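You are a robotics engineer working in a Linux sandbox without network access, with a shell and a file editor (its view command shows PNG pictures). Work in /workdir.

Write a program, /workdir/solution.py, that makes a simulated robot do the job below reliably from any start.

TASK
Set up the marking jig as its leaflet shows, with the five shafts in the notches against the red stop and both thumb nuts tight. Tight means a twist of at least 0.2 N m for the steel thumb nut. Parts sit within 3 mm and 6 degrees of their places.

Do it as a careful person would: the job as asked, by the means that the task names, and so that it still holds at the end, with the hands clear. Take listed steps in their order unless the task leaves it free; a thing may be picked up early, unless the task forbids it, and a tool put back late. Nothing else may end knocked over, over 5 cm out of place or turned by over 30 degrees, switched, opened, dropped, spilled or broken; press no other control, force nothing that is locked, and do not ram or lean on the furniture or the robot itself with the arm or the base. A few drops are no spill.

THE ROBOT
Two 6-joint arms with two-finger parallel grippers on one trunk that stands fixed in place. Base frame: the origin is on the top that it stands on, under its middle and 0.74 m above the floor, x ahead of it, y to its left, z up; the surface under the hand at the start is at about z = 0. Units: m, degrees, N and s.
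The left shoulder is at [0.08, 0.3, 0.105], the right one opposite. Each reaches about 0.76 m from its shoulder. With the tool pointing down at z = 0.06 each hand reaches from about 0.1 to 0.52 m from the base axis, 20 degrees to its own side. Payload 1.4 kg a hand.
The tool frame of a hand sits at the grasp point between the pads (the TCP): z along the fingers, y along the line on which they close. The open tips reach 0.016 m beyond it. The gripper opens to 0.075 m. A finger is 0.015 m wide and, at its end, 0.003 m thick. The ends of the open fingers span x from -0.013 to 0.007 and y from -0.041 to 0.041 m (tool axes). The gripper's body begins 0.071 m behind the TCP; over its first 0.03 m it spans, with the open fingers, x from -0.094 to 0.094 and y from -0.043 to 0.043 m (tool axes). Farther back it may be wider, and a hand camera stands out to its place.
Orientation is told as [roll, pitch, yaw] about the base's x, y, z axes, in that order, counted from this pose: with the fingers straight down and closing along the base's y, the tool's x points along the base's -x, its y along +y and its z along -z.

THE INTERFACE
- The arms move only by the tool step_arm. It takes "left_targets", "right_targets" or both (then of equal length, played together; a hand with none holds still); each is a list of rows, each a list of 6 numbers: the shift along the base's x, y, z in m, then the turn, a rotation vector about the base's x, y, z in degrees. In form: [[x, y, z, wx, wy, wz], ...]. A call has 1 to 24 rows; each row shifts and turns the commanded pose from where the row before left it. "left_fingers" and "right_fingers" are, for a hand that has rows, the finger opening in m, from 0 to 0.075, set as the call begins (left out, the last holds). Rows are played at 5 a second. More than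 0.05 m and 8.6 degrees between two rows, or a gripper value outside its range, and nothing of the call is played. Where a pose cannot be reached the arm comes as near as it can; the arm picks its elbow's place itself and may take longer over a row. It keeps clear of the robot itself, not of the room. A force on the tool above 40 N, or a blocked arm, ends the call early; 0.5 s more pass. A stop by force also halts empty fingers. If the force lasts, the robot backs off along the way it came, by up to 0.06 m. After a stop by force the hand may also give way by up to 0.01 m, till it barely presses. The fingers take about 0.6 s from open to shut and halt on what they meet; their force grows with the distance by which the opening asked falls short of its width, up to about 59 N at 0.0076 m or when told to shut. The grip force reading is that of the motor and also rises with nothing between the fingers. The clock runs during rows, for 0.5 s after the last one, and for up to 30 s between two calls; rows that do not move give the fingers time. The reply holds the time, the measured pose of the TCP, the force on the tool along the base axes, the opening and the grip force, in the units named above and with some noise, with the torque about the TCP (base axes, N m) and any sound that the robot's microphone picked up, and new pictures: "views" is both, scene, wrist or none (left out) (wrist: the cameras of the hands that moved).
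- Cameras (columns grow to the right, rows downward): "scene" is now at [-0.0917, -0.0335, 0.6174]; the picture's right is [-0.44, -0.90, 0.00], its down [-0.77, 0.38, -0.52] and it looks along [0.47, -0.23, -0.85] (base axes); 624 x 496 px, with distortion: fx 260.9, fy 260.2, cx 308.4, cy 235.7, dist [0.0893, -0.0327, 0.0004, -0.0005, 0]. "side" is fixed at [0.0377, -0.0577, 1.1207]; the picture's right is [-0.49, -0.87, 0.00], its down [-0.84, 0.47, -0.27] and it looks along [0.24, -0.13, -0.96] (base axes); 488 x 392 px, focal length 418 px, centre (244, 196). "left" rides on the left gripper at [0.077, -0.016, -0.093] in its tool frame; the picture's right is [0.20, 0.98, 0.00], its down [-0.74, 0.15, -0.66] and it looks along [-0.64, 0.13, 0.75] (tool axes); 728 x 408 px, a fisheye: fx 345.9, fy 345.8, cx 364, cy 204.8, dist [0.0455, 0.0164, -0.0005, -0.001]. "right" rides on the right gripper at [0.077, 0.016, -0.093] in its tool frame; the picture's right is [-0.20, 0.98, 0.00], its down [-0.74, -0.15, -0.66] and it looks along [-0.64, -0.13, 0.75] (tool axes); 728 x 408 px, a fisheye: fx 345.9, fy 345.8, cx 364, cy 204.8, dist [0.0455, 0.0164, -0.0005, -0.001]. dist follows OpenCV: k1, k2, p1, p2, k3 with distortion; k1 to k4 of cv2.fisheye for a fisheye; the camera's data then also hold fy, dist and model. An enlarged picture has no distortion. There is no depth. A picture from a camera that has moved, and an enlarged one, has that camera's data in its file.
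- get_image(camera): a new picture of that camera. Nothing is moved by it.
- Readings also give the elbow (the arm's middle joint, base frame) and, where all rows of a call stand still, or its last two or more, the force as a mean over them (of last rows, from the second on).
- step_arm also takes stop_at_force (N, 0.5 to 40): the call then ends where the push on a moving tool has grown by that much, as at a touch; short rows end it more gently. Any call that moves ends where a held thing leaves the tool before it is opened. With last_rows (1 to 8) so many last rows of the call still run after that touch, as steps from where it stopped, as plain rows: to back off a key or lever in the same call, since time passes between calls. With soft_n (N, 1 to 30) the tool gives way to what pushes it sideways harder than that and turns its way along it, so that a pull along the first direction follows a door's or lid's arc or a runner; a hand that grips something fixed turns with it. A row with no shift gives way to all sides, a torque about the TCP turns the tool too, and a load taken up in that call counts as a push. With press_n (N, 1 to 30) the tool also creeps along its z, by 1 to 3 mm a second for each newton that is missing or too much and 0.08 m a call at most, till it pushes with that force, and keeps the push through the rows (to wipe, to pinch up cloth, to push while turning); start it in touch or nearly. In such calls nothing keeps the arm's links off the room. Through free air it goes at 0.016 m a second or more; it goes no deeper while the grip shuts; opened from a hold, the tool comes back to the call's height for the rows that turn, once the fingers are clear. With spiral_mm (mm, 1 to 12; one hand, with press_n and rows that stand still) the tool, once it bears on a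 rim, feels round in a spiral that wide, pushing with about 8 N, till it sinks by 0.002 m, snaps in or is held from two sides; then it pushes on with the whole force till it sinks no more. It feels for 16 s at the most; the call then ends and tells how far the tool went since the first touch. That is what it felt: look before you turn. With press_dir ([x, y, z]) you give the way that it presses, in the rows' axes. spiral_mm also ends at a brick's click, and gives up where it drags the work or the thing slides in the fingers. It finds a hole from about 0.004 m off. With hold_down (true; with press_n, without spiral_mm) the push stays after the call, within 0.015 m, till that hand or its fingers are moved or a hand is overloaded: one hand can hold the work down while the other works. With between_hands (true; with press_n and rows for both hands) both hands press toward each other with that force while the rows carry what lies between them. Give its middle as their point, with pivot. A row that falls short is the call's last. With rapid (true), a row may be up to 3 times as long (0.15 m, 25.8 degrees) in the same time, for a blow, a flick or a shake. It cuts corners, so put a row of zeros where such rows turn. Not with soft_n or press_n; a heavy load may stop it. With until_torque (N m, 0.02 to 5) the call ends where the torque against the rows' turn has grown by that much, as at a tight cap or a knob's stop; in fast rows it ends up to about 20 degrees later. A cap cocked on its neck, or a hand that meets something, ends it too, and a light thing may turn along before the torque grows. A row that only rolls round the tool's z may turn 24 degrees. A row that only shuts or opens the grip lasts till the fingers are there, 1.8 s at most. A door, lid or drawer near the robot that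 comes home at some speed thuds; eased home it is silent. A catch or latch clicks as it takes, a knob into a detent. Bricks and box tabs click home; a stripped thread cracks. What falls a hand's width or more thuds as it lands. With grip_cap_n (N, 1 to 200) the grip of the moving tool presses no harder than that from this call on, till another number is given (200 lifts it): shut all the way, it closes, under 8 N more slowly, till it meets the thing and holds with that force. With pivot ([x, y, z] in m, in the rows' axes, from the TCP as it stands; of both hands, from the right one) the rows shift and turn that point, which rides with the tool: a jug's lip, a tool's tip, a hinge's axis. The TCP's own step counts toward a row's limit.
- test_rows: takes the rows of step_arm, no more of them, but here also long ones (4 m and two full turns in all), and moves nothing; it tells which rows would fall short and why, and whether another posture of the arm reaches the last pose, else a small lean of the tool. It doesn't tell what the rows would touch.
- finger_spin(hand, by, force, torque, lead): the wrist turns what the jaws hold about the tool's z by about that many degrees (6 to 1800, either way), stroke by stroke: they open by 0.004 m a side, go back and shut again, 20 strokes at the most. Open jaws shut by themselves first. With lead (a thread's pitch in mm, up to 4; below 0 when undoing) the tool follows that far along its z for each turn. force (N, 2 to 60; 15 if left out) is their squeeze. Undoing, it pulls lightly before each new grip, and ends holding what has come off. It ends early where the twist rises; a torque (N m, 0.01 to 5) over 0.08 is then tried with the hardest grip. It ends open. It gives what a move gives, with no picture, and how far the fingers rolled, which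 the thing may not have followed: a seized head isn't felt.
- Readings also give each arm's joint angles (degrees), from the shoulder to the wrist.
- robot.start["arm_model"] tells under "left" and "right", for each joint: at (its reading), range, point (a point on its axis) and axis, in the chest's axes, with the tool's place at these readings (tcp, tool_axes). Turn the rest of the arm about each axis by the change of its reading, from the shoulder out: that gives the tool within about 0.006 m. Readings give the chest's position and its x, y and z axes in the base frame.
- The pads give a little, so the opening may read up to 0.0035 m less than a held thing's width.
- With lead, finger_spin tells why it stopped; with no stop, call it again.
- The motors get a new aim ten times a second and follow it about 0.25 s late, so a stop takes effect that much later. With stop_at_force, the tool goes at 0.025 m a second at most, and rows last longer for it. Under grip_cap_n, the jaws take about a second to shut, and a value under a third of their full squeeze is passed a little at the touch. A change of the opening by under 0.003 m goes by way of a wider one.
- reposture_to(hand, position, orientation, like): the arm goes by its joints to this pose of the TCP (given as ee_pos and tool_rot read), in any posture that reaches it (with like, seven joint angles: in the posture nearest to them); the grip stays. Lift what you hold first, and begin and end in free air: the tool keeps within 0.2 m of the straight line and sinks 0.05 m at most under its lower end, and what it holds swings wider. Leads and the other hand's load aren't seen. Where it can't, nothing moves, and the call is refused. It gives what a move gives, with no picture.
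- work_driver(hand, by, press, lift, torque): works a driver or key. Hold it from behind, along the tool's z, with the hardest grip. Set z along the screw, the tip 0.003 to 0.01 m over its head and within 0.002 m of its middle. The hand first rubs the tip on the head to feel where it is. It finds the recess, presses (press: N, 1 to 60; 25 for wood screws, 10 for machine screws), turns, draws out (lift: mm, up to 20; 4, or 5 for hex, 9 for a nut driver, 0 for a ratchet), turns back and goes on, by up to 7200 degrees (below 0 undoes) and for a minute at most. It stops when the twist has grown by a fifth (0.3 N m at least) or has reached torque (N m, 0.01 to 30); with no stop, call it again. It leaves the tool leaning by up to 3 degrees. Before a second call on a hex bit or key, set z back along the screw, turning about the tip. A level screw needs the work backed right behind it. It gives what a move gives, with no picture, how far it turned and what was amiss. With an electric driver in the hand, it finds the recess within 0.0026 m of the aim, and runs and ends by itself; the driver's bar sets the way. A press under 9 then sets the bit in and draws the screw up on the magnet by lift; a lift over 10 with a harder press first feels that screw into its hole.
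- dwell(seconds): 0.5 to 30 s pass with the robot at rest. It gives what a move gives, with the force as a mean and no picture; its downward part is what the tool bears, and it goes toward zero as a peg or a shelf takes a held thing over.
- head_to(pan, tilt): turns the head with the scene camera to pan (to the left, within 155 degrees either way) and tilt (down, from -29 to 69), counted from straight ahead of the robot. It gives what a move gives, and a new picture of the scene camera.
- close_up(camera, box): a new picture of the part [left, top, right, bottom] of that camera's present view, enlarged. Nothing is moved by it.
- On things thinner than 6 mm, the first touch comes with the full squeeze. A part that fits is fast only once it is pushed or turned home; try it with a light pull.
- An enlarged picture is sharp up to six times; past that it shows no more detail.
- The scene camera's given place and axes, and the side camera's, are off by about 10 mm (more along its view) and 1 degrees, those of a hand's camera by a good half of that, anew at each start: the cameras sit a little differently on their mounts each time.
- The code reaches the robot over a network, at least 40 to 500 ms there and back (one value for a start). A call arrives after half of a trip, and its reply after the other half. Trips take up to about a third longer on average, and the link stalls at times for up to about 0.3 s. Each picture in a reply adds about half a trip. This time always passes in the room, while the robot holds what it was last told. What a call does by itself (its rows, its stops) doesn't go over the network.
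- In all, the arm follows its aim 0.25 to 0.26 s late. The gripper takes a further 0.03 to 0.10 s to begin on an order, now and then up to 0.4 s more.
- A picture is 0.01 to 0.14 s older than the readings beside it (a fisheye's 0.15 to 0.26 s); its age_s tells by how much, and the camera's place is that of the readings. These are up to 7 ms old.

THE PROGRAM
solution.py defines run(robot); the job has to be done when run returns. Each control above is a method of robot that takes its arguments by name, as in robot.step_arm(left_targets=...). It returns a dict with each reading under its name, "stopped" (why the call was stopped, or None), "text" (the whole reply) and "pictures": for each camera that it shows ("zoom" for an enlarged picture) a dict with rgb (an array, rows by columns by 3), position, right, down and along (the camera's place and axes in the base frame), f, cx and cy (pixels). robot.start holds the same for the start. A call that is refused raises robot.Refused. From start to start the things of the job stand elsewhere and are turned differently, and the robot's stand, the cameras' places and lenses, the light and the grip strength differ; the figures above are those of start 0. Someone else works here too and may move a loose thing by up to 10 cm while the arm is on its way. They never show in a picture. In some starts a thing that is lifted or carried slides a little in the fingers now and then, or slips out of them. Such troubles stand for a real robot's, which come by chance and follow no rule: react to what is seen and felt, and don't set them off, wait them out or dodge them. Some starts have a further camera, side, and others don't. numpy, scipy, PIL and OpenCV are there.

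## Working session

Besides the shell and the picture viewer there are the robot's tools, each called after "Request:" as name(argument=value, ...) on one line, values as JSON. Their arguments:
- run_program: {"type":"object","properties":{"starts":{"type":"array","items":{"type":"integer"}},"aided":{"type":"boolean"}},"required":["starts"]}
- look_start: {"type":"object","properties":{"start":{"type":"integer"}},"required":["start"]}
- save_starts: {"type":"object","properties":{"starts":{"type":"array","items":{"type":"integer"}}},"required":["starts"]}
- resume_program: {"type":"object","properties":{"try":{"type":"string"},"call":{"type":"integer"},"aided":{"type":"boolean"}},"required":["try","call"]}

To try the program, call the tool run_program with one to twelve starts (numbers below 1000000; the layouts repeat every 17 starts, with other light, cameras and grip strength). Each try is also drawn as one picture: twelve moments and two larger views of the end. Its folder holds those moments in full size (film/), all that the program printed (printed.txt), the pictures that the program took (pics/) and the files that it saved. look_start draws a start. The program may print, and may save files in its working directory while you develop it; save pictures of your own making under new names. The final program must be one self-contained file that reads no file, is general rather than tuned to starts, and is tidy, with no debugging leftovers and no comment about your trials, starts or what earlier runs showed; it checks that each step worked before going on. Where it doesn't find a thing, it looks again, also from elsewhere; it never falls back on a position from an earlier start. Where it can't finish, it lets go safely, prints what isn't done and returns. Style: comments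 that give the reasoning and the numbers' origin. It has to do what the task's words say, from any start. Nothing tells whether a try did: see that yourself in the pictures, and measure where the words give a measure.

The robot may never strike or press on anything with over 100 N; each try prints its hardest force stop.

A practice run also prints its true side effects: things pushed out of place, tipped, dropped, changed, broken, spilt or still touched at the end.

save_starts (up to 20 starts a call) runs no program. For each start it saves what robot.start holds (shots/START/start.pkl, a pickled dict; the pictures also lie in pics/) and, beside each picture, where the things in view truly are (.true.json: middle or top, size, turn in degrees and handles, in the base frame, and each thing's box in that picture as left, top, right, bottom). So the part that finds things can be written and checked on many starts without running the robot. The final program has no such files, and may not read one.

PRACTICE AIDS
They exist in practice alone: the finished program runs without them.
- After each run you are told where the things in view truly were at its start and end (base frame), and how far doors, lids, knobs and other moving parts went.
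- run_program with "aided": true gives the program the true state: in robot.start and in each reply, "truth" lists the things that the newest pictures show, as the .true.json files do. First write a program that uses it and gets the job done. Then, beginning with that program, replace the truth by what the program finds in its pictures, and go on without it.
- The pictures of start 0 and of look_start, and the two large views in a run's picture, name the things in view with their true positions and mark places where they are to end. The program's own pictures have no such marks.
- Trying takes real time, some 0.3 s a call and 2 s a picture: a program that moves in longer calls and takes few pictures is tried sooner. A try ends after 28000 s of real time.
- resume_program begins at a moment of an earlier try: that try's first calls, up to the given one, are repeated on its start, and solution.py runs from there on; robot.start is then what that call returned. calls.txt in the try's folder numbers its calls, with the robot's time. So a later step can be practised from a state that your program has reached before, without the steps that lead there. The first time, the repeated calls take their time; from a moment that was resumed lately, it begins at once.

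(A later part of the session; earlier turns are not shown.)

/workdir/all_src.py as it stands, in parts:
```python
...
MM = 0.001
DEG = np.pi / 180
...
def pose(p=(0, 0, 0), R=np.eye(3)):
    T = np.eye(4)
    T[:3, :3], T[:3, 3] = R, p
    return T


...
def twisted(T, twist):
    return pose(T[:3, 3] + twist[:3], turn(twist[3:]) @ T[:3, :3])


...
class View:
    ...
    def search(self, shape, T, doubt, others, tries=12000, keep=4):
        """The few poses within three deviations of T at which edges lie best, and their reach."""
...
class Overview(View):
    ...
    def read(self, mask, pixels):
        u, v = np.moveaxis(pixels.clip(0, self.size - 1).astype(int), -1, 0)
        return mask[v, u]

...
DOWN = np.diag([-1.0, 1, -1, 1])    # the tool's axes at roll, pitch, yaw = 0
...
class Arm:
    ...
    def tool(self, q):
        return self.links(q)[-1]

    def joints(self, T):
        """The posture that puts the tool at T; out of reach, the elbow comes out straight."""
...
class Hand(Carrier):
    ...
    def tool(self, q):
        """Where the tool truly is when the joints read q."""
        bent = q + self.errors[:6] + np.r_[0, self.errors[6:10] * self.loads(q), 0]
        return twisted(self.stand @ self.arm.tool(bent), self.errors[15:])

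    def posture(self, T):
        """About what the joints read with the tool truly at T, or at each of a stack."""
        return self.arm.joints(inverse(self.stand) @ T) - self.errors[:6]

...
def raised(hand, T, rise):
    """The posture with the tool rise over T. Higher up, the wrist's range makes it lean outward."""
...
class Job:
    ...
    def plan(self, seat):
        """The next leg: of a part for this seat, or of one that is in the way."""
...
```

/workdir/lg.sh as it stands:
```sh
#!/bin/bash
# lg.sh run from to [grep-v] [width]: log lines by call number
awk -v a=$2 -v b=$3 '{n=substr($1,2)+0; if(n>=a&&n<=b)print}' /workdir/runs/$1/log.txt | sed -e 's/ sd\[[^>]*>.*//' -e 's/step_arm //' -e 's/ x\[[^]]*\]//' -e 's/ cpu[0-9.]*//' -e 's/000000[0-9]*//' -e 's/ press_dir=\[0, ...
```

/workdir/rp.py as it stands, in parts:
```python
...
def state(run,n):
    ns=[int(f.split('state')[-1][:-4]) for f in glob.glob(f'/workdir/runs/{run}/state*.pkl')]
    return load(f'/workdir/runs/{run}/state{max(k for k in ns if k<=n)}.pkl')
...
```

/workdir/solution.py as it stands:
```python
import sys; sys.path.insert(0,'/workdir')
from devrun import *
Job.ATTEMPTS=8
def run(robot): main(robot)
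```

View /workdir/v/m1.png

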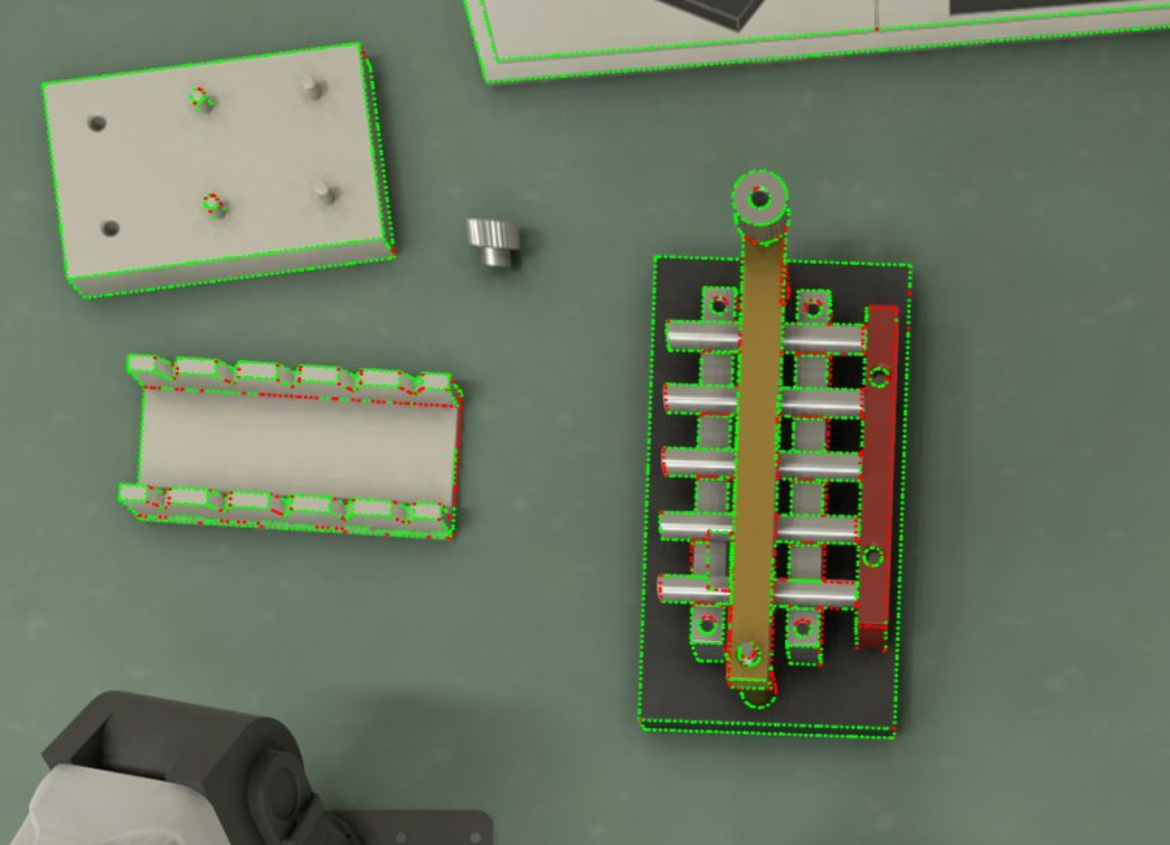

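```bash
cd /workdir && cat > t40.py <<'E'
"""lag per joint from small free moves"""
from lib import *
import re,sys
pat=re.compile(r'step_arm (.*?) ?([lr])(\d+)\[([^\]]*)\] ->\[([^\]]*)\]\[([^\]]*)\] F\[([^\]]*)\]')
for run in sys.argv[1:]:
    prev={}; data={'l':[],'r':[]}
    for line in open(f'runs/{run}/log.txt'):
        m=pat.search(line)
        if not m: continue
        opt,h,n,row,p,r,F=m.groups(); row=np.array(row.split(),float); arm=Arm(1 if h=='l' else -1)
        T=pose(np.array(p.split(),float)*MM,Rotation.from_euler('xyz',np.array(r.split(),float),degrees=True).as_matrix())@DOWN
        q=arm.joints(T); F=np.array(F.split(),float)
        if h in prev and not opt.strip() and np.abs(row).max()>0 and int(n)<=2 and np.linalg.norm(row[:3])<8 and np.abs(F).max()<7:
            q0,T0,d0=prev[h]; da=(arm.joints(twisted(T0,row/U))-q0)/DEG; dq=(q-q0)/DEG
            data[h].append((da,dq,d0))
        d=(q-prev[h][0])/DEG if h in prev else np.zeros(6)
        last=np.where(np.abs(d)>.12,np.sign(d),prev[h][2]) if h in prev else np.zeros(6)
        prev[h]=(q,T,last)
    for h,D in data.items():
        if len(D)<10: continue
        da,dq,d0=map(np.array,zip(*D)); t=''
        for j in range(6):
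            rev=(np.abs(da[:,j])>.3)&(np.sign(da[:,j])==-d0[:,j]); same=(np.abs(da[:,j])>.15)&(np.sign(da[:,j])==d0[:,j])
            lost=((da-dq)*np.sign(da))[:,j]
            t+=f" | {np.median(lost[rev]):5.2f}±{lost[rev].std():.2f} {np.median(lost[same]):5.2f}±{lost[same].std():.2f}" if rev.sum()>2 and same.sum()>2 else ' |          -          '
        print(run[4:],h,len(D),t)
E
OMP_NUM_THREADS=1 python3 t40.py 018_start3{5,6,7,8} 015_start{0,3,4,5,7,9,10} 2>&1
```

```text
start35 l 28  |  0.12±0.12  0.11±0.19 |  0.49±0.18 -0.05±0.39 |  0.51±0.21  0.03±0.42 |  0.20±0.20  0.04±0.36 |  0.22±0.15 -0.01±0.16 |          -          
start35 r 19  |          -           |          -           |  0.12±0.62 -0.12±0.33 |  0.27±0.43  0.04±0.20 |          -           |          -          
start36 l 22  |          -           |  0.40±0.42 -0.10±0.16 |  0.31±0.52  0.00±0.14 |  0.18±0.36 -0.03±0.20 |          -           |          -          
start36 r 132  |  0.16±0.13 -0.04±0.07 |  0.38±0.14 -0.04±0.29 |  0.30±0.29 -0.08±0.37 |  0.25±0.25 -0.07±0.32 |  0.27±0.18  0.08±0.17 |  0.23±0.43 -0.01±0.65
start37 l 101  |  0.17±0.11  0.04±0.08 |  0.35±0.22  0.03±0.22 |  0.22±0.37  0.06±0.25 |  0.18±0.32  0.02±0.27 |  0.23±0.17  0.05±0.12 |  0.20±0.17 -0.02±0.84
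start37 r 35  |  0.20±0.10  0.19±0.22 |  0.45±0.27  0.03±0.17 |  0.44±0.28  0.03±0.24 |  0.39±0.27 -0.04±0.20 |  0.36±0.11  0.14±0.26 |  0.26±0.12  0.08±0.70
start38 l 96  |  0.16±0.08  0.03±0.11 |  0.50±0.29 -0.00±0.26 |  0.30±0.34  0.00±0.41 |  0.29±0.24  0.05±0.31 |  0.17±0.17  0.14±0.19 |  0.20±0.19 -0.01±0.60
start38 r 24  |          -           |  0.38±0.18 -0.16±0.16 |  0.22±0.44  0.17±0.28 |  0.35±0.19  0.11±0.33 |          -           |          -          
start0 r 109  |  0.18±0.15  0.11±0.16 |  0.47±0.20 -0.09±0.23 |  0.39±0.26 -0.02±0.34 |  0.33±0.18  0.12±0.29 |  0.27±0.17 -0.05±0.17 |  0.29±0.55  0.00±0.69
start3 l 22  |          -           |  0.39±0.23  0.20±0.26 |  0.38±0.08  0.04±0.45 |  0.28±0.17  0.25±0.47 |          -           |          -          
start4 l 54  |  0.16±0.05  0.08±0.04 |  0.40±0.10 -0.01±0.27 |  0.34±0.30 -0.33±0.26 |  0.27±0.22 -0.12±0.28 |  0.25±0.13  0.06±0.10 |  0.38±0.15  0.13±0.14
start4 r 23  |  0.27±0.11  0.09±0.04 |          -           | -0.05±0.33  0.03±0.45 |  0.19±0.19 -0.03±0.34 |          -           |          -          
start5 r 12  |          -           |  0.71±0.17  0.03±0.19 |  0.49±0.14 -0.17±0.36 |          -           |          -           |          -          
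start7 l 27  |          -           |  0.58±0.40  0.32±0.66 |  0.58±1.05 -0.05±1.63 |  0.47±0.74  0.08±0.81 |  0.19±0.13  0.33±0.13 |          -          
start9 l 27  |  0.17±0.11  0.11±0.09 |  0.33±0.25  0.05±0.19 |  0.41±0.16  0.02±0.23 |  0.42±0.15  0.04±0.53 |          -           |  0.26±0.11  0.17±0.22
start10 l 11  |          -           |          -           |  0.46±0.09  0.14±1.28 |  0.42±0.09  0.13±0.67 |          -           |          -          
start10 r 19  |          -           |  0.60±0.33  0.18±0.15 |  0.45±0.09 -0.01±0.18 |  0.38±0.07 -0.18±0.24 |          -           |          -          
```

```bash
cd /workdir && cat runs/017_start4/solution.py | head -40; cat > t41.py <<'E'
from rp import *
job=state('018_start35',346); b=job.bench; leg=job.plan(SEATS[11]); h=leg.hand; T=leg.part.T@leg.grip
print(leg.cost,np.round(h.posture(T)/DEG),np.round(T[:3,3]*1e3),np.round(T[:3,2],2))
for r in (0,.025,.05,.08,.12): print(r,np.round(raised(h,T,r)/DEG))
E
OMP_NUM_THREADS=1 python3 t41.py
```

```text
import sys; sys.path.insert(0,'/workdir')
from lib import *
import pickle,re
def run(robot):
    r=robot.start; out=[]; rng=np.random.default_rng(1)
    def row(A,B): return (twist_to(A,B)/[1,1,1,DEG,DEG,DEG]).tolist()
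    for k in range(420):
        name,side=(('left',1),('right',-1))[k%2]; arm=Arm(side); T0=read_pose(r,name)
        z=rng.uniform(.012,.13); tilt=rng.uniform(0,40)*DEG*(k%3>0); az=rng.uniform(0,2*np.pi)
        if k<300:
            a=rng.uniform(-85,70)*DEG*side; d=np.array([np.cos(a),np.sin(a),0]); p=arm.base+.27*d+z*Z; step=-.008*d; sw=a
        else:
            a=rng.uniform(-10,80)*DEG*side; d=np.array([np.cos(a),np.sin(a),0]); p=.22*d+z*Z; step=-.008*d; e=.1*d-arm.base; sw=np.arctan2(e[1],e[0])
        R=turn(tilt*np.array([np.cos(az),np.sin(az),0]))@turn(Z*(sw+rng.uniform(-105,105)*DEG))
        A=pose(p,R)@DOWN; mid=pose(arm.base+[.3,0,.15])@DOWN
        t=robot.test_rows(**{name+'_targets':[row(T0,A)]+[[*step,0,0,0]]*23})['text']
        out.append((side,A,step,t))
    pickle.dump(out,open('limits.pkl','wb'))
5.624619406338947 [-36.  -0. 139.  65.   0. -40.] [156. 255.  21.] [-0.31  0.27 -0.91]
0 [-36.  -1. 139.  66.   0. -40.]
0.025 [-36.  -4. 136.  72.   0. -40.]
0.05 [-36.  -7. 132.  79.   0. -41.]
0.08 [-36. -11. 128.  86.   1. -40.]
0.12 [-148.  -34.  142.   87.   19.  110.]
```

View /workdir/runs/018_start35/film.png

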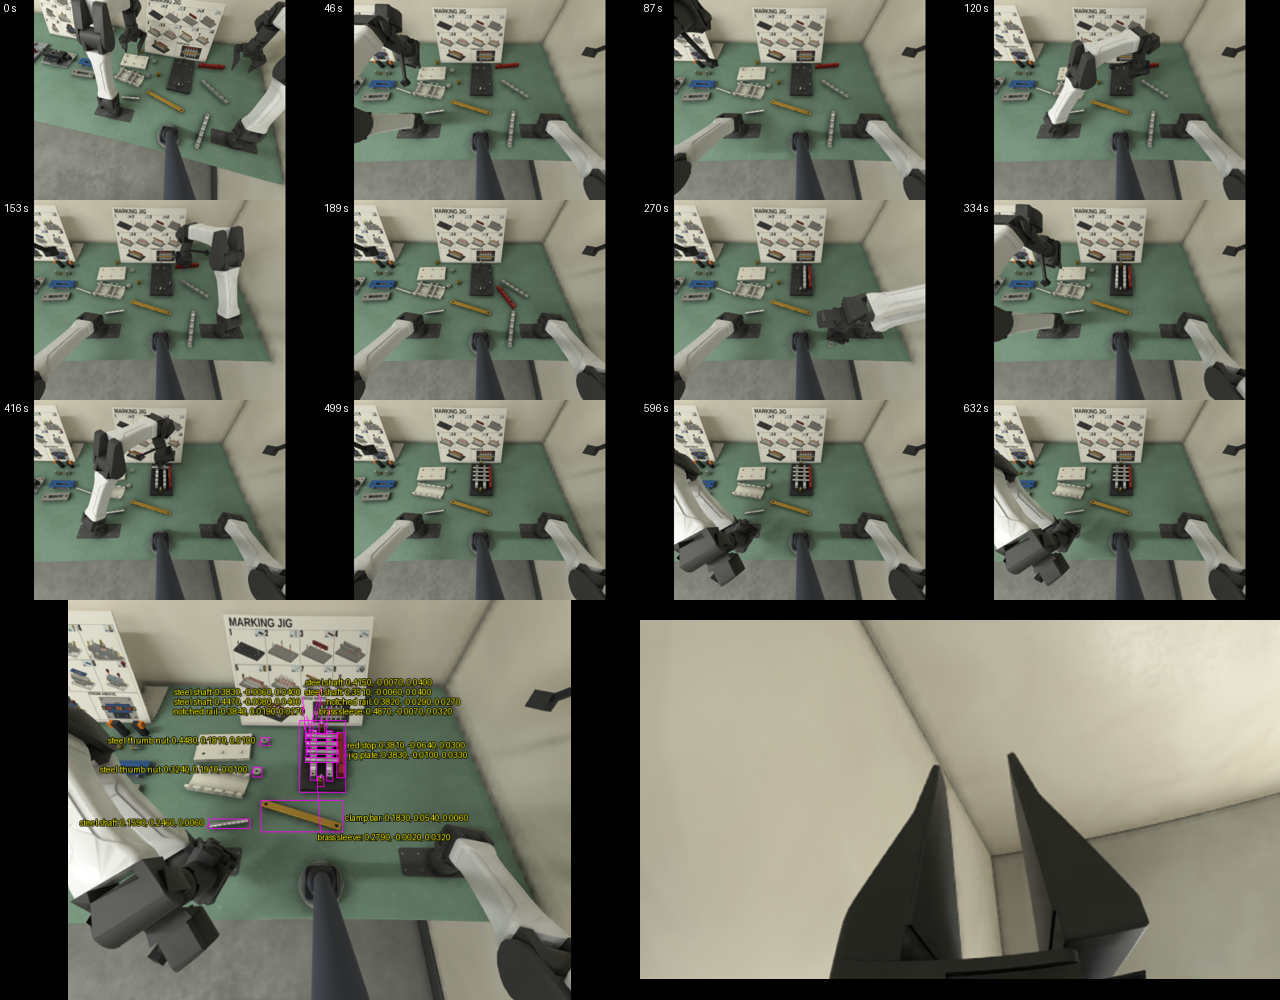

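```bash
cd /workdir && grep -h SITS runs/018_start3[5678]/log.txt | awk '{printf "%s%s ",substr($4,1,1),$5} END{print ""}'; ./lg.sh 018_start36 228 247 'see \(rack\|board\|sleeve\|plate\|bar\|rail\|stop\|dowel\)\|cand\|orient' 200;  ./lg.sh 018_start36 372 390 'see \(rack\|board\|sleeve\|plate\|bar\|rail\|stop\|dowel\)\|cand\|orient' 200 | tail -14
```

```text
T1.9 T0.3 T1.6 T1.4 T1.2 T1.2 T1.0 T1.6 T1.4 T1.7 T2.3 T0.8 T0.6 T1.4 T1.1 T1.1 T0.7 T1.8 T2.2 T1.1 T1.4 T1.3 T1.4 T2.4 T1.2 T1.5 T1.4 T1.4 T1.4 T0.7 T0.6 T0.8 T1.0 T1.7 T1.0 T1.8 T1.6 T2.5 T2.1 T2.4 T2.3 T1.5 T2.1 T2.1 T2.3 T2.2 T1.9 T0.4 T0.4 T1.8 T0.6 T0.7 T0.6 T0.8 F2.6 F2.6 T1.4 T1.1 T1.3 T2.3 T0.9 T1.8 T1.1 T1.3 T2.1 T1.9 T1.2 
[228] see shaft s0.71 n31 z1.0 off[-0.2 -0.0 0.3 -0.0 0.1 0.0]
[228] see shaft s0.88 n140 z1.5 off[0.1 0.1 -0.1 -0.9 -0.0 -0.2]
[228] PICK
[228] look tool[96.5 56.4 40.8] shaft@plate[-206.8 -235.6 6.6] z[-0.999 0.009 0.035] TRUE[-207.0 -236.0 6.0] tilt0
[229] .  r3[-1.6 0.5 -27.1 -1.3 -0.3 -0.2] ->[86.0 67.1 20.5][1.1 -3.2 85.3] F[-0 -0 0] M[-0.04 0.04 -0.01] w21.4 
[230] .  r2[-0.5 1.0 0.6 -0.2 -0.0 0.0] ->[85.5 67.3 19.1][0.9 -2.8 85.5] F[0 -2 1] M[0.07 0.03 -0.02] w21.4 
[231] . f=0.0 r3 ->[85.8 68.3 19.5][1.0 -2.6 85.5] F[0 -1 0] M[0.04 -0.02 -0.03] w11.1 
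[232] .  r5[0.8 -0.1 22.0 -0.0 -0.0 0.0] ->[85.8 66.7 33.2][1.0 -1.7 85.5] F[-0 -3 -2] M[0.07 -0.01 -0.01] w11.1 
[233] .  r2[0.3 1.1 10.2 0.7 -0.1 0.1] ->[86.1 69.1 44.2][0.9 -2.8 85.5] F[0 2 -1] M[0.05 -0.01 0.04] w11.1 
[234] see shaft* s0.65 n99 z1.4 off[1.5 0.2 0.3 -0.6 0.0 0.2]
[234] see shaft s0.75 n30 z0.8 off[-0.0 0.1 0.1 -0.0 0.0 -0.0]
[234] LAY
[234] look tool[96.9 59.0 42.0] held[1.4 0.1 11.5] z[-1.00 0.00 0.00] shaft@plate[-207.7 -233.1 31.3] z[-1.000 0.007 0.028] TRUE[-209.0 -233.0 30.0] tilt11
[235] .  r18[234.6 -143.7 43.6 -1.7 2.1 -90.0] ->[319.0 -73.4 88.8][0.4 -0.6 -4.5] F[1 2 -0] M[-0.05 0.01 0.03] w11.1 
[236] see shaft* s0.78 n98 z0.8 off[-0.2 -0.0 0.2 -0.0 0.3 -0.1]
[236] look tool[323.7 -86.7 89.1] held[1.6 0.0 11.2] z[-1.00 -0.00 0.01] shaft@plate[-64.5 -7.0 78.5] z[0.006 1.000 -0.000] TRUE[-64.0 -6.0 78.0] tilt11
[237] .  r4[0.5 -0.1 -35.6 0.6 0.1 0.8] ->[319.7 -73.6 60.9][1.0 -0.8 -3.7] F[0 1 3] M[-0.05 -0.11 -0.03] w11.1 
[238] see shaft* s0.80 n98 z0.9 off[-0.2 -0.0 0.2 0.0 -0.6 -0.0]
[238] look tool[324.3 -87.0 61.4] held[1.8 0.0 11.0] z[-1.00 -0.00 -0.00] shaft@plate[-64.4 -6.5 50.9] z[-0.006 1.000 0.015] TRUE[-64.0 -5.0 50.0] tilt11
[239] .  r2[-0.3 -0.5 -4.8 -0.1 0.7 -0.5] ->[319.6 -73.9 58.8][1.7 -0.7 -4.1] F[-1 -0 3] M[-0.05 -0.17 -0.07] w11.1 
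[240] .  r2[0.7 -0.9 -2.4 -0.9 0.5 0.3] ->[319.7 -74.1 58.7][1.0 0.0 -3.9] F[-1 -1 3] M[-0.01 -0.17 -0.02] w11.1 
[241] .  r2[-0.2 -0.2 -3.5 -0.0 -0.0 -0.2] ->[319.7 -74.1 55.8][1.1 -0.1 -3.9] F[0 0 4] M[-0.05 -0.17 -0.02] w11.1 
[242] .  r3[8.6 0.5 -0.9 0.3 -0.4 0.3] ->[321.6 -74.3 55.2][0.7 0.9 -3.8] F[-3 -1 4] M[-0.01 -0.23 -0.03] w11.1 
[243] .  r3[-0.1 -0.1 -7.3 -0.1 0.1 0.0] ->[321.9 -74.4 54.9][0.9 1.0 -3.8] F[-0 1 10] M[-0.09 -0.20 -0.02] w11.1 
[243] LET_GO
[244] . f=0.022 r3 ->[324.3 -73.8 46.6][0.8 1.1 -3.8] F[0 2 5] M[-0.16 -0.07 -0.01] w21.9 
[245] .  r3[-0.8 0.5 36.6 0.1 -0.1 0.3] ->[327.7 -72.1 71.0][0.5 0.6 -3.6] F[4 3 0] M[0.05 0.06 0.02] w22.2 
[245] CONFIRM
[246] see shaft s0.90 n152 z2.6 off[-0.6 0.4 5.8 -0.0 -8.0 0.5]
[246] SAVED leg
[246] LEG shaft right cost0.3 last=True from[324 -87 45] tilt8 to[325 -87 39] tilt0 grip[-11 -0 1]
[246] look tool[332.5 -85.5 71.0] shaft@plate[-64.4 -5.1 45.3] z[-0.008 0.990 0.140] TRUE[-64.0 -4.0 44.0] tilt13
[247] . f=0.022 r5[-8.7 -1.2 63.6 0.2 -8.9 -0.1] ->[322.3 -75.9 137.1][1.5 -8.6 -3.6] F[0 1 0] M[0.04 -0.01 0.02] w22.2 
[382] .  r2[0.0 -0.1 0.1 0.0 0.0 0.0] ->[320.7 -201.6 56.9][0.0 -0.3 -3.9] F[-1 -0 6] M[-0.12 -0.34 -0.05] w10.9 
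[383] .  r2[-0.0 -0.2 -0.1 0.0 0.0 0.0] ->[320.9 -201.8 56.8][0.0 -0.3 -3.9] F[-1 0 6] M[-0.09 -0.33 -0.05] w10.9 
[384] .  r2[0.1 0.2 0.2 0.0 -0.0 0.0] ->[320.8 -202.0 56.9][0.0 -0.3 -3.9] F[-0 1 6] M[-0.10 -0.28 -0.03] w10.9 
[385] .  r3[12.0 1.0 -1.4 0.3 -1.1 -0.1] ->[321.7 -202.0 56.7][-0.3 0.7 -4.0] F[-4 -1 6] M[-0.09 -0.34 -0.03] w10.9 
[386] .  r3[-0.7 -0.2 -7.2 -0.1 0.2 -0.0] ->[321.7 -202.1 56.4][0.3 0.9 -3.9] F[-2 -0 11] M[-0.10 -0.25 -0.06] w10.9 
[386] LET_GO
[387] . f=0.022 r3 ->[323.6 -201.3 45.4][0.3 0.7 -3.9] F[-3 -1 4] M[-0.03 -0.04 0.03] w22.0 
[388] .  r3[-0.1 -1.0 36.6 -0.0 0.1 -0.2] ->[323.8 -201.8 71.6][0.1 1.5 -4.0] F[-0 -2 -2] M[0.01 -0.06 -0.03] w22.0 
[388] CONFIRM
[389] see shaft s0.94 n147 z2.5 off[0.4 0.4 5.7 -0.1 -8.0 0.3]
[389] SAVED leg
[389] LEG shaft right cost0.4 last=True from[324 -214 44] tilt15 to[324 -214 38] tilt7 grip[-12 -0 -1]
[389] look tool[328.2 -212.9 72.0] shaft@plate[63.6 -4.1 45.2] z[-0.005 0.990 0.139] TRUE[64.0 -3.0 44.0] tilt24
[390] . f=0.022 r6[-4.9 0.8 63.0 0.7 -17.4 0.2] ->[320.7 -201.3 137.2][2.5 -15.7 -3.8] F[0 0 1] M[0.03 0.01 0.03] w22.0 
```

```bash
cd /workdir && cat > t42.py <<'E'
import re,sys,numpy as np
for run in sys.argv[1:]:
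    L=open(f'/workdir/runs/{run}/log.txt').read().split('\n'); out=[]
    for i,l in enumerate(L):
        if 'SITS' in l:
            for k in L[i:i+14]:
                m=re.search(r'look tool.* (\w+)@plate\[([^\]]*)\] x.* z\[([^\]]*)\] TRUE\[([^\]]*)\]',k)
                if m:
                    e=np.array(m[2].split(),float); t=np.array(m[4].split(),float); z=np.array(m[3].split(),float)
                    if m[1]=='shaft': out.append(f"{l.split()[-1]}: y{e[1]:.1f}/{t[1]:.1f} z{e[2]:.1f}/{t[2]:.0f} dx{e[0]-t[0]:.1f} s{z[2]*np.sign(z[1])*50:.1f}")
                    break
    print(run,' | '.join(out))
E
python3 t42.py 018_start3{5,6,7,8}
```

```text
018_start35 1.6: y-4.0/-3.1 z40.9/40 dx0.0 s-0.1 | 1.4: y-4.9/-3.6 z40.6/40 dx-0.1 s0.1 | 1.7: y-4.0/-4.0 z41.0/40 dx-0.1 s-0.1 | 2.3: y-5.1/-3.4 z41.1/40 dx0.0 s0.4
018_start36 2.2: y-4.6/-3.0 z41.3/39 dx-0.3 s0.4 | 1.1: y-4.1/-4.0 z40.4/40 dx-0.2 s0.1 | 1.4: y-3.6/-4.0 z40.4/40 dx-0.2 s0.1 | 1.3: y-3.6/-4.0 z40.4/40 dx-0.2 s0.1 | 1.4: y-3.5/-3.0 z40.3/39 dx-0.2 s0.1 | 2.4: y-4.9/-4.0 z41.1/39 dx-0.4 s0.7 | 1.2: y-4.1/-4.0 z40.5/40 dx-0.3 s0.1 | 1.5: y-4.1/-4.0 z40.6/39 dx-0.3 s0.2 | 1.4: y-3.6/-4.0 z40.4/39 dx-0.3 s0.1 | 1.4: y-3.4/-3.0 z40.3/39 dx-0.3 s0.1
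018_start37 1.6: y-3.8/-3.0 z40.8/40 dx-0.1 s0.1 | 2.5: y-2.6/-2.0 z40.9/40 dx0.0 s0.0 | 2.1: y-3.0/-3.0 z40.9/40 dx-0.1 s0.1 | 2.4: y-2.4/-2.0 z40.8/40 dx-0.1 s0.1 | 2.3: y-2.5/-3.0 z40.4/40 dx-0.2 s0.2 | 1.5: y-3.6/-3.0 z40.4/39 dx-0.1 s0.3 | 2.1: y-2.8/-3.0 z40.7/39 dx-0.2 s0.1 | 2.1: y-3.0/-3.0 z40.8/39 dx-0.2 s0.1 | 2.3: y-2.5/-2.0 z40.6/40 dx-0.2 s0.1 | 2.2: y-2.6/-3.0 z40.5/40 dx-0.2 s0.1
018_start38 2.6: y-6.2/-4.2 z41.0/40 dx-0.3 s0.5 | 2.6: y-6.1/-4.2 z40.7/40 dx-0.4 s0.9 | 1.4: y-3.3/-3.2 z40.1/39 dx-0.3 s0.1 | 1.1: y-3.9/-4.1 z40.3/40 dx-0.3 s0.1 | 1.3: y-3.6/-3.0 z40.4/40 dx-0.3 s0.1 | 2.3: y-4.4/-3.9 z40.2/40 dx-0.4 s1.6 | 0.9: y-5.2/-3.8 z39.1/39 dx-0.4 s0.2 | 1.8: y-4.4/-3.2 z40.3/39 dx-0.2 s0.9 | 1.1: y-3.9/-4.1 z40.1/40 dx-0.2 s0.2 | 1.3: y-3.7/-3.0 z40.3/40 dx-0.2 s0.2 | 2.1: y-4.5/-3.9 z40.4/40 dx-0.3 s1.1 | 1.9: y-3.3/-3.8 z39.5/39 dx-0.3 s-1.5
```

```bash
cd /workdir && for r in 018_start37 018_start36; do t0=$(stat -c %Y runs/$r/state0.pkl); for f in $(ls runs/$r/state*.pkl | sort -V); do n=${f##*state}; n=${n%.pkl}; echo -n "$n:$(( $(stat -c %Y $f) - t0 ))/$(grep -m1 "^\[$n " runs/$r/log.txt | cut -d' ' -f2 | tr -d ']s') "; done; echo; done; ./lg.sh 018_start37 480 503 'see \|cand\|orient' 200
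```

```text
0:0/0 20:201/15 23:228/56 46:289/90 68:333/123 73:347/139 94:392/173 107:420/184 131:483/236 193:762/366 218:829/404 240:889/437 261:931/470 281:975/501 302:1030/533 322:1075/566 344:1119/600 356:1144/608 361:1157/630 365:1165/636 369:1173/642 373:1182/648 379:1195/665 401:1252/698 415:1280/710 451:1423/779 463:1447/786 590:2201/1088 615:2324/1130 736:3229/1419 755:3313/1460 
0:0/0 20:205/14 24:240/56 49:302/94 72:344/127 77:356/143 101:402/180 127:458/220 149:512/248 176:599/288 197:648/334 224:710/377 246:776/409 266:830/435 290:881/467 317:928/501 340:979/531 359:1023/567 389:1110/615 411:1154/643 415:1161/648 419:1169/653 423:1176/658 427:1184/664 431:1191/669 451:1253/697 475:1348/743 602:1929/1026 615:1976/1070 637:2052/1100 657:2128/1164 681:2207/1231 705:2310/1274 828:3118/1541 842:3167/1566 
[480] . f=0.0 l3 ->[319.8 166.1 88.0][2.7 1.4 61.9] F[-0 1 1] M[-0.04 -0.06 0.01] w24.7 
[481] . until_torque=0.3 l24[4.7 0.2 0.6 -6.9 1.6 -154.7] ->[323.9 166.5 87.9][-2.9 1.0 -92.1] F[2 -1 1] M[0.10 -0.03 0.09] w24.7 
[482] . until_torque=0.3 l5[-0.1 -1.3 -0.7 -1.1 0.3 -25.7] ->[323.9 166.1 87.0][-3.0 -0.4 -118.2] F[0 -1 2] M[0.08 -0.05 0.07] w24.7 
[483] . f=0.036 l3 ->[323.8 165.8 87.0][-3.0 -0.4 -118.3] F[1 0 -1] M[-0.03 0.04 0.03] w35.8 
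[484] .  l24[-0.6 -0.3 0.4 6.7 -1.4 154.6] ->[324.6 164.1 87.4][2.3 2.0 35.8] F[1 -1 0] M[-0.04 -0.04 -0.03] w35.9 
[485] .  l5[-0.4 -0.1 -0.7 1.2 -0.2 25.7] ->[323.3 165.0 86.0][2.9 0.8 61.6] F[-2 1 -1] M[0.05 -0.04 -0.01] w35.8 
[486] look tool[309.2 174.5 87.3] nut@plate[-104.0 -5.0 73.6] z[-0.000 0.000 1.000] TRUE[-104.0 -5.0 73.0] tilt0
[487] .  l2[-2.8 1.8 -1.8 -0.5 -0.1 0.5] ->[321.7 166.9 84.6][3.0 1.1 62.2] F[2 -1 0] M[0.07 -0.01 0.01] w35.8 
[488] .  l2[-2.0 -1.6 0.5 -0.1 -0.2 -0.9] ->[320.5 165.7 84.9][2.7 1.1 61.7] F[2 -0 0] M[0.01 -0.05 -0.02] w35.8 
[489] . f=0.0 l3 ->[319.7 166.1 84.8][2.5 1.0 61.6] F[2 -0 0] M[0.11 0.21 -0.02] w24.8 
[490] . until_torque=0.3 l24[5.8 2.1 -0.4 -7.3 0.5 -154.4] ->[324.5 166.3 84.6][-3.1 0.1 -92.6] F[3 -5 2] M[0.15 -0.05 0.07] w24.8 
[491] . until_torque=0.3 l5[0.2 -1.3 -0.7 -1.1 0.2 -25.7] ->[323.7 165.7 84.0][-3.4 -1.2 -117.9] F[-2 -0 0] M[-0.20 -0.39 0.04] w24.8 
[492] . f=0.036 l3 ->[324.1 165.6 83.9][-3.4 -1.2 -118.5] F[-0 0 -1] M[0.00 0.01 0.02] w35.5 
[493] .  l24[-0.7 1.3 0.2 6.8 -1.7 154.3] ->[324.4 165.7 84.0][1.8 1.6 35.4] F[1 -1 -0] M[-0.03 -0.02 -0.03] w35.5 
[494] .  l5[-0.6 -0.4 -0.6 1.1 -0.2 25.7] ->[324.1 166.8 83.7][2.6 0.5 61.1] F[1 -0 -1] M[0.00 0.00 -0.02] w35.5 
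[495] look tool[309.8 176.2 84.7] nut@plate[-104.0 -5.0 73.1] z[-0.001 0.000 1.000] TRUE[-104.0 -5.0 72.0] tilt0
[496] .  l2[-4.8 -2.0 0.7 -0.8 0.4 0.7] ->[320.3 165.5 83.8][2.6 1.1 62.0] F[1 -0 -0] M[0.05 0.00 0.01] w35.5 
[497] . f=0.0 l3 ->[319.6 165.6 84.0][2.7 1.2 62.0] F[0 -0 -0] M[0.04 -0.03 0.00] w24.8 
[498] . until_torque=0.3 l24[6.5 3.2 -0.1 -6.6 1.5 -154.6] ->[323.6 166.3 83.7][-3.0 0.6 -92.1] F[-2 0 -0] M[0.10 -0.20 0.08] w24.8 
[499] . until_torque=0.3 l5[0.3 -1.5 -0.7 -1.1 0.4 -25.7] ->[324.0 166.8 83.1][-3.1 -0.7 -117.6] F[-3 1 0] M[-0.13 -0.28 0.06] w24.8 
[500] . f=0.036 l3 ->[324.5 166.4 83.0][-3.1 -0.8 -118.2] F[-0 -0 -1] M[-0.03 0.02 0.03] w36.0 
[501] .  l24[-1.4 -1.4 0.2 6.4 -2.0 154.2] ->[325.1 165.3 83.6][2.4 1.7 35.7] F[-1 -0 1] M[0.02 -0.03 0.00] w36.0 
[502] .  l5[-0.2 -0.6 -0.7 1.1 -0.2 25.7] ->[324.6 164.6 82.5][3.0 0.4 61.3] F[2 -0 1] M[0.00 0.01 -0.01] w36.0 
[503] look tool[310.2 174.6 83.5] nut@plate[-104.0 -5.0 72.6] z[-0.001 0.000 1.000] TRUE[-104.0 -5.0 72.0] tilt0
```

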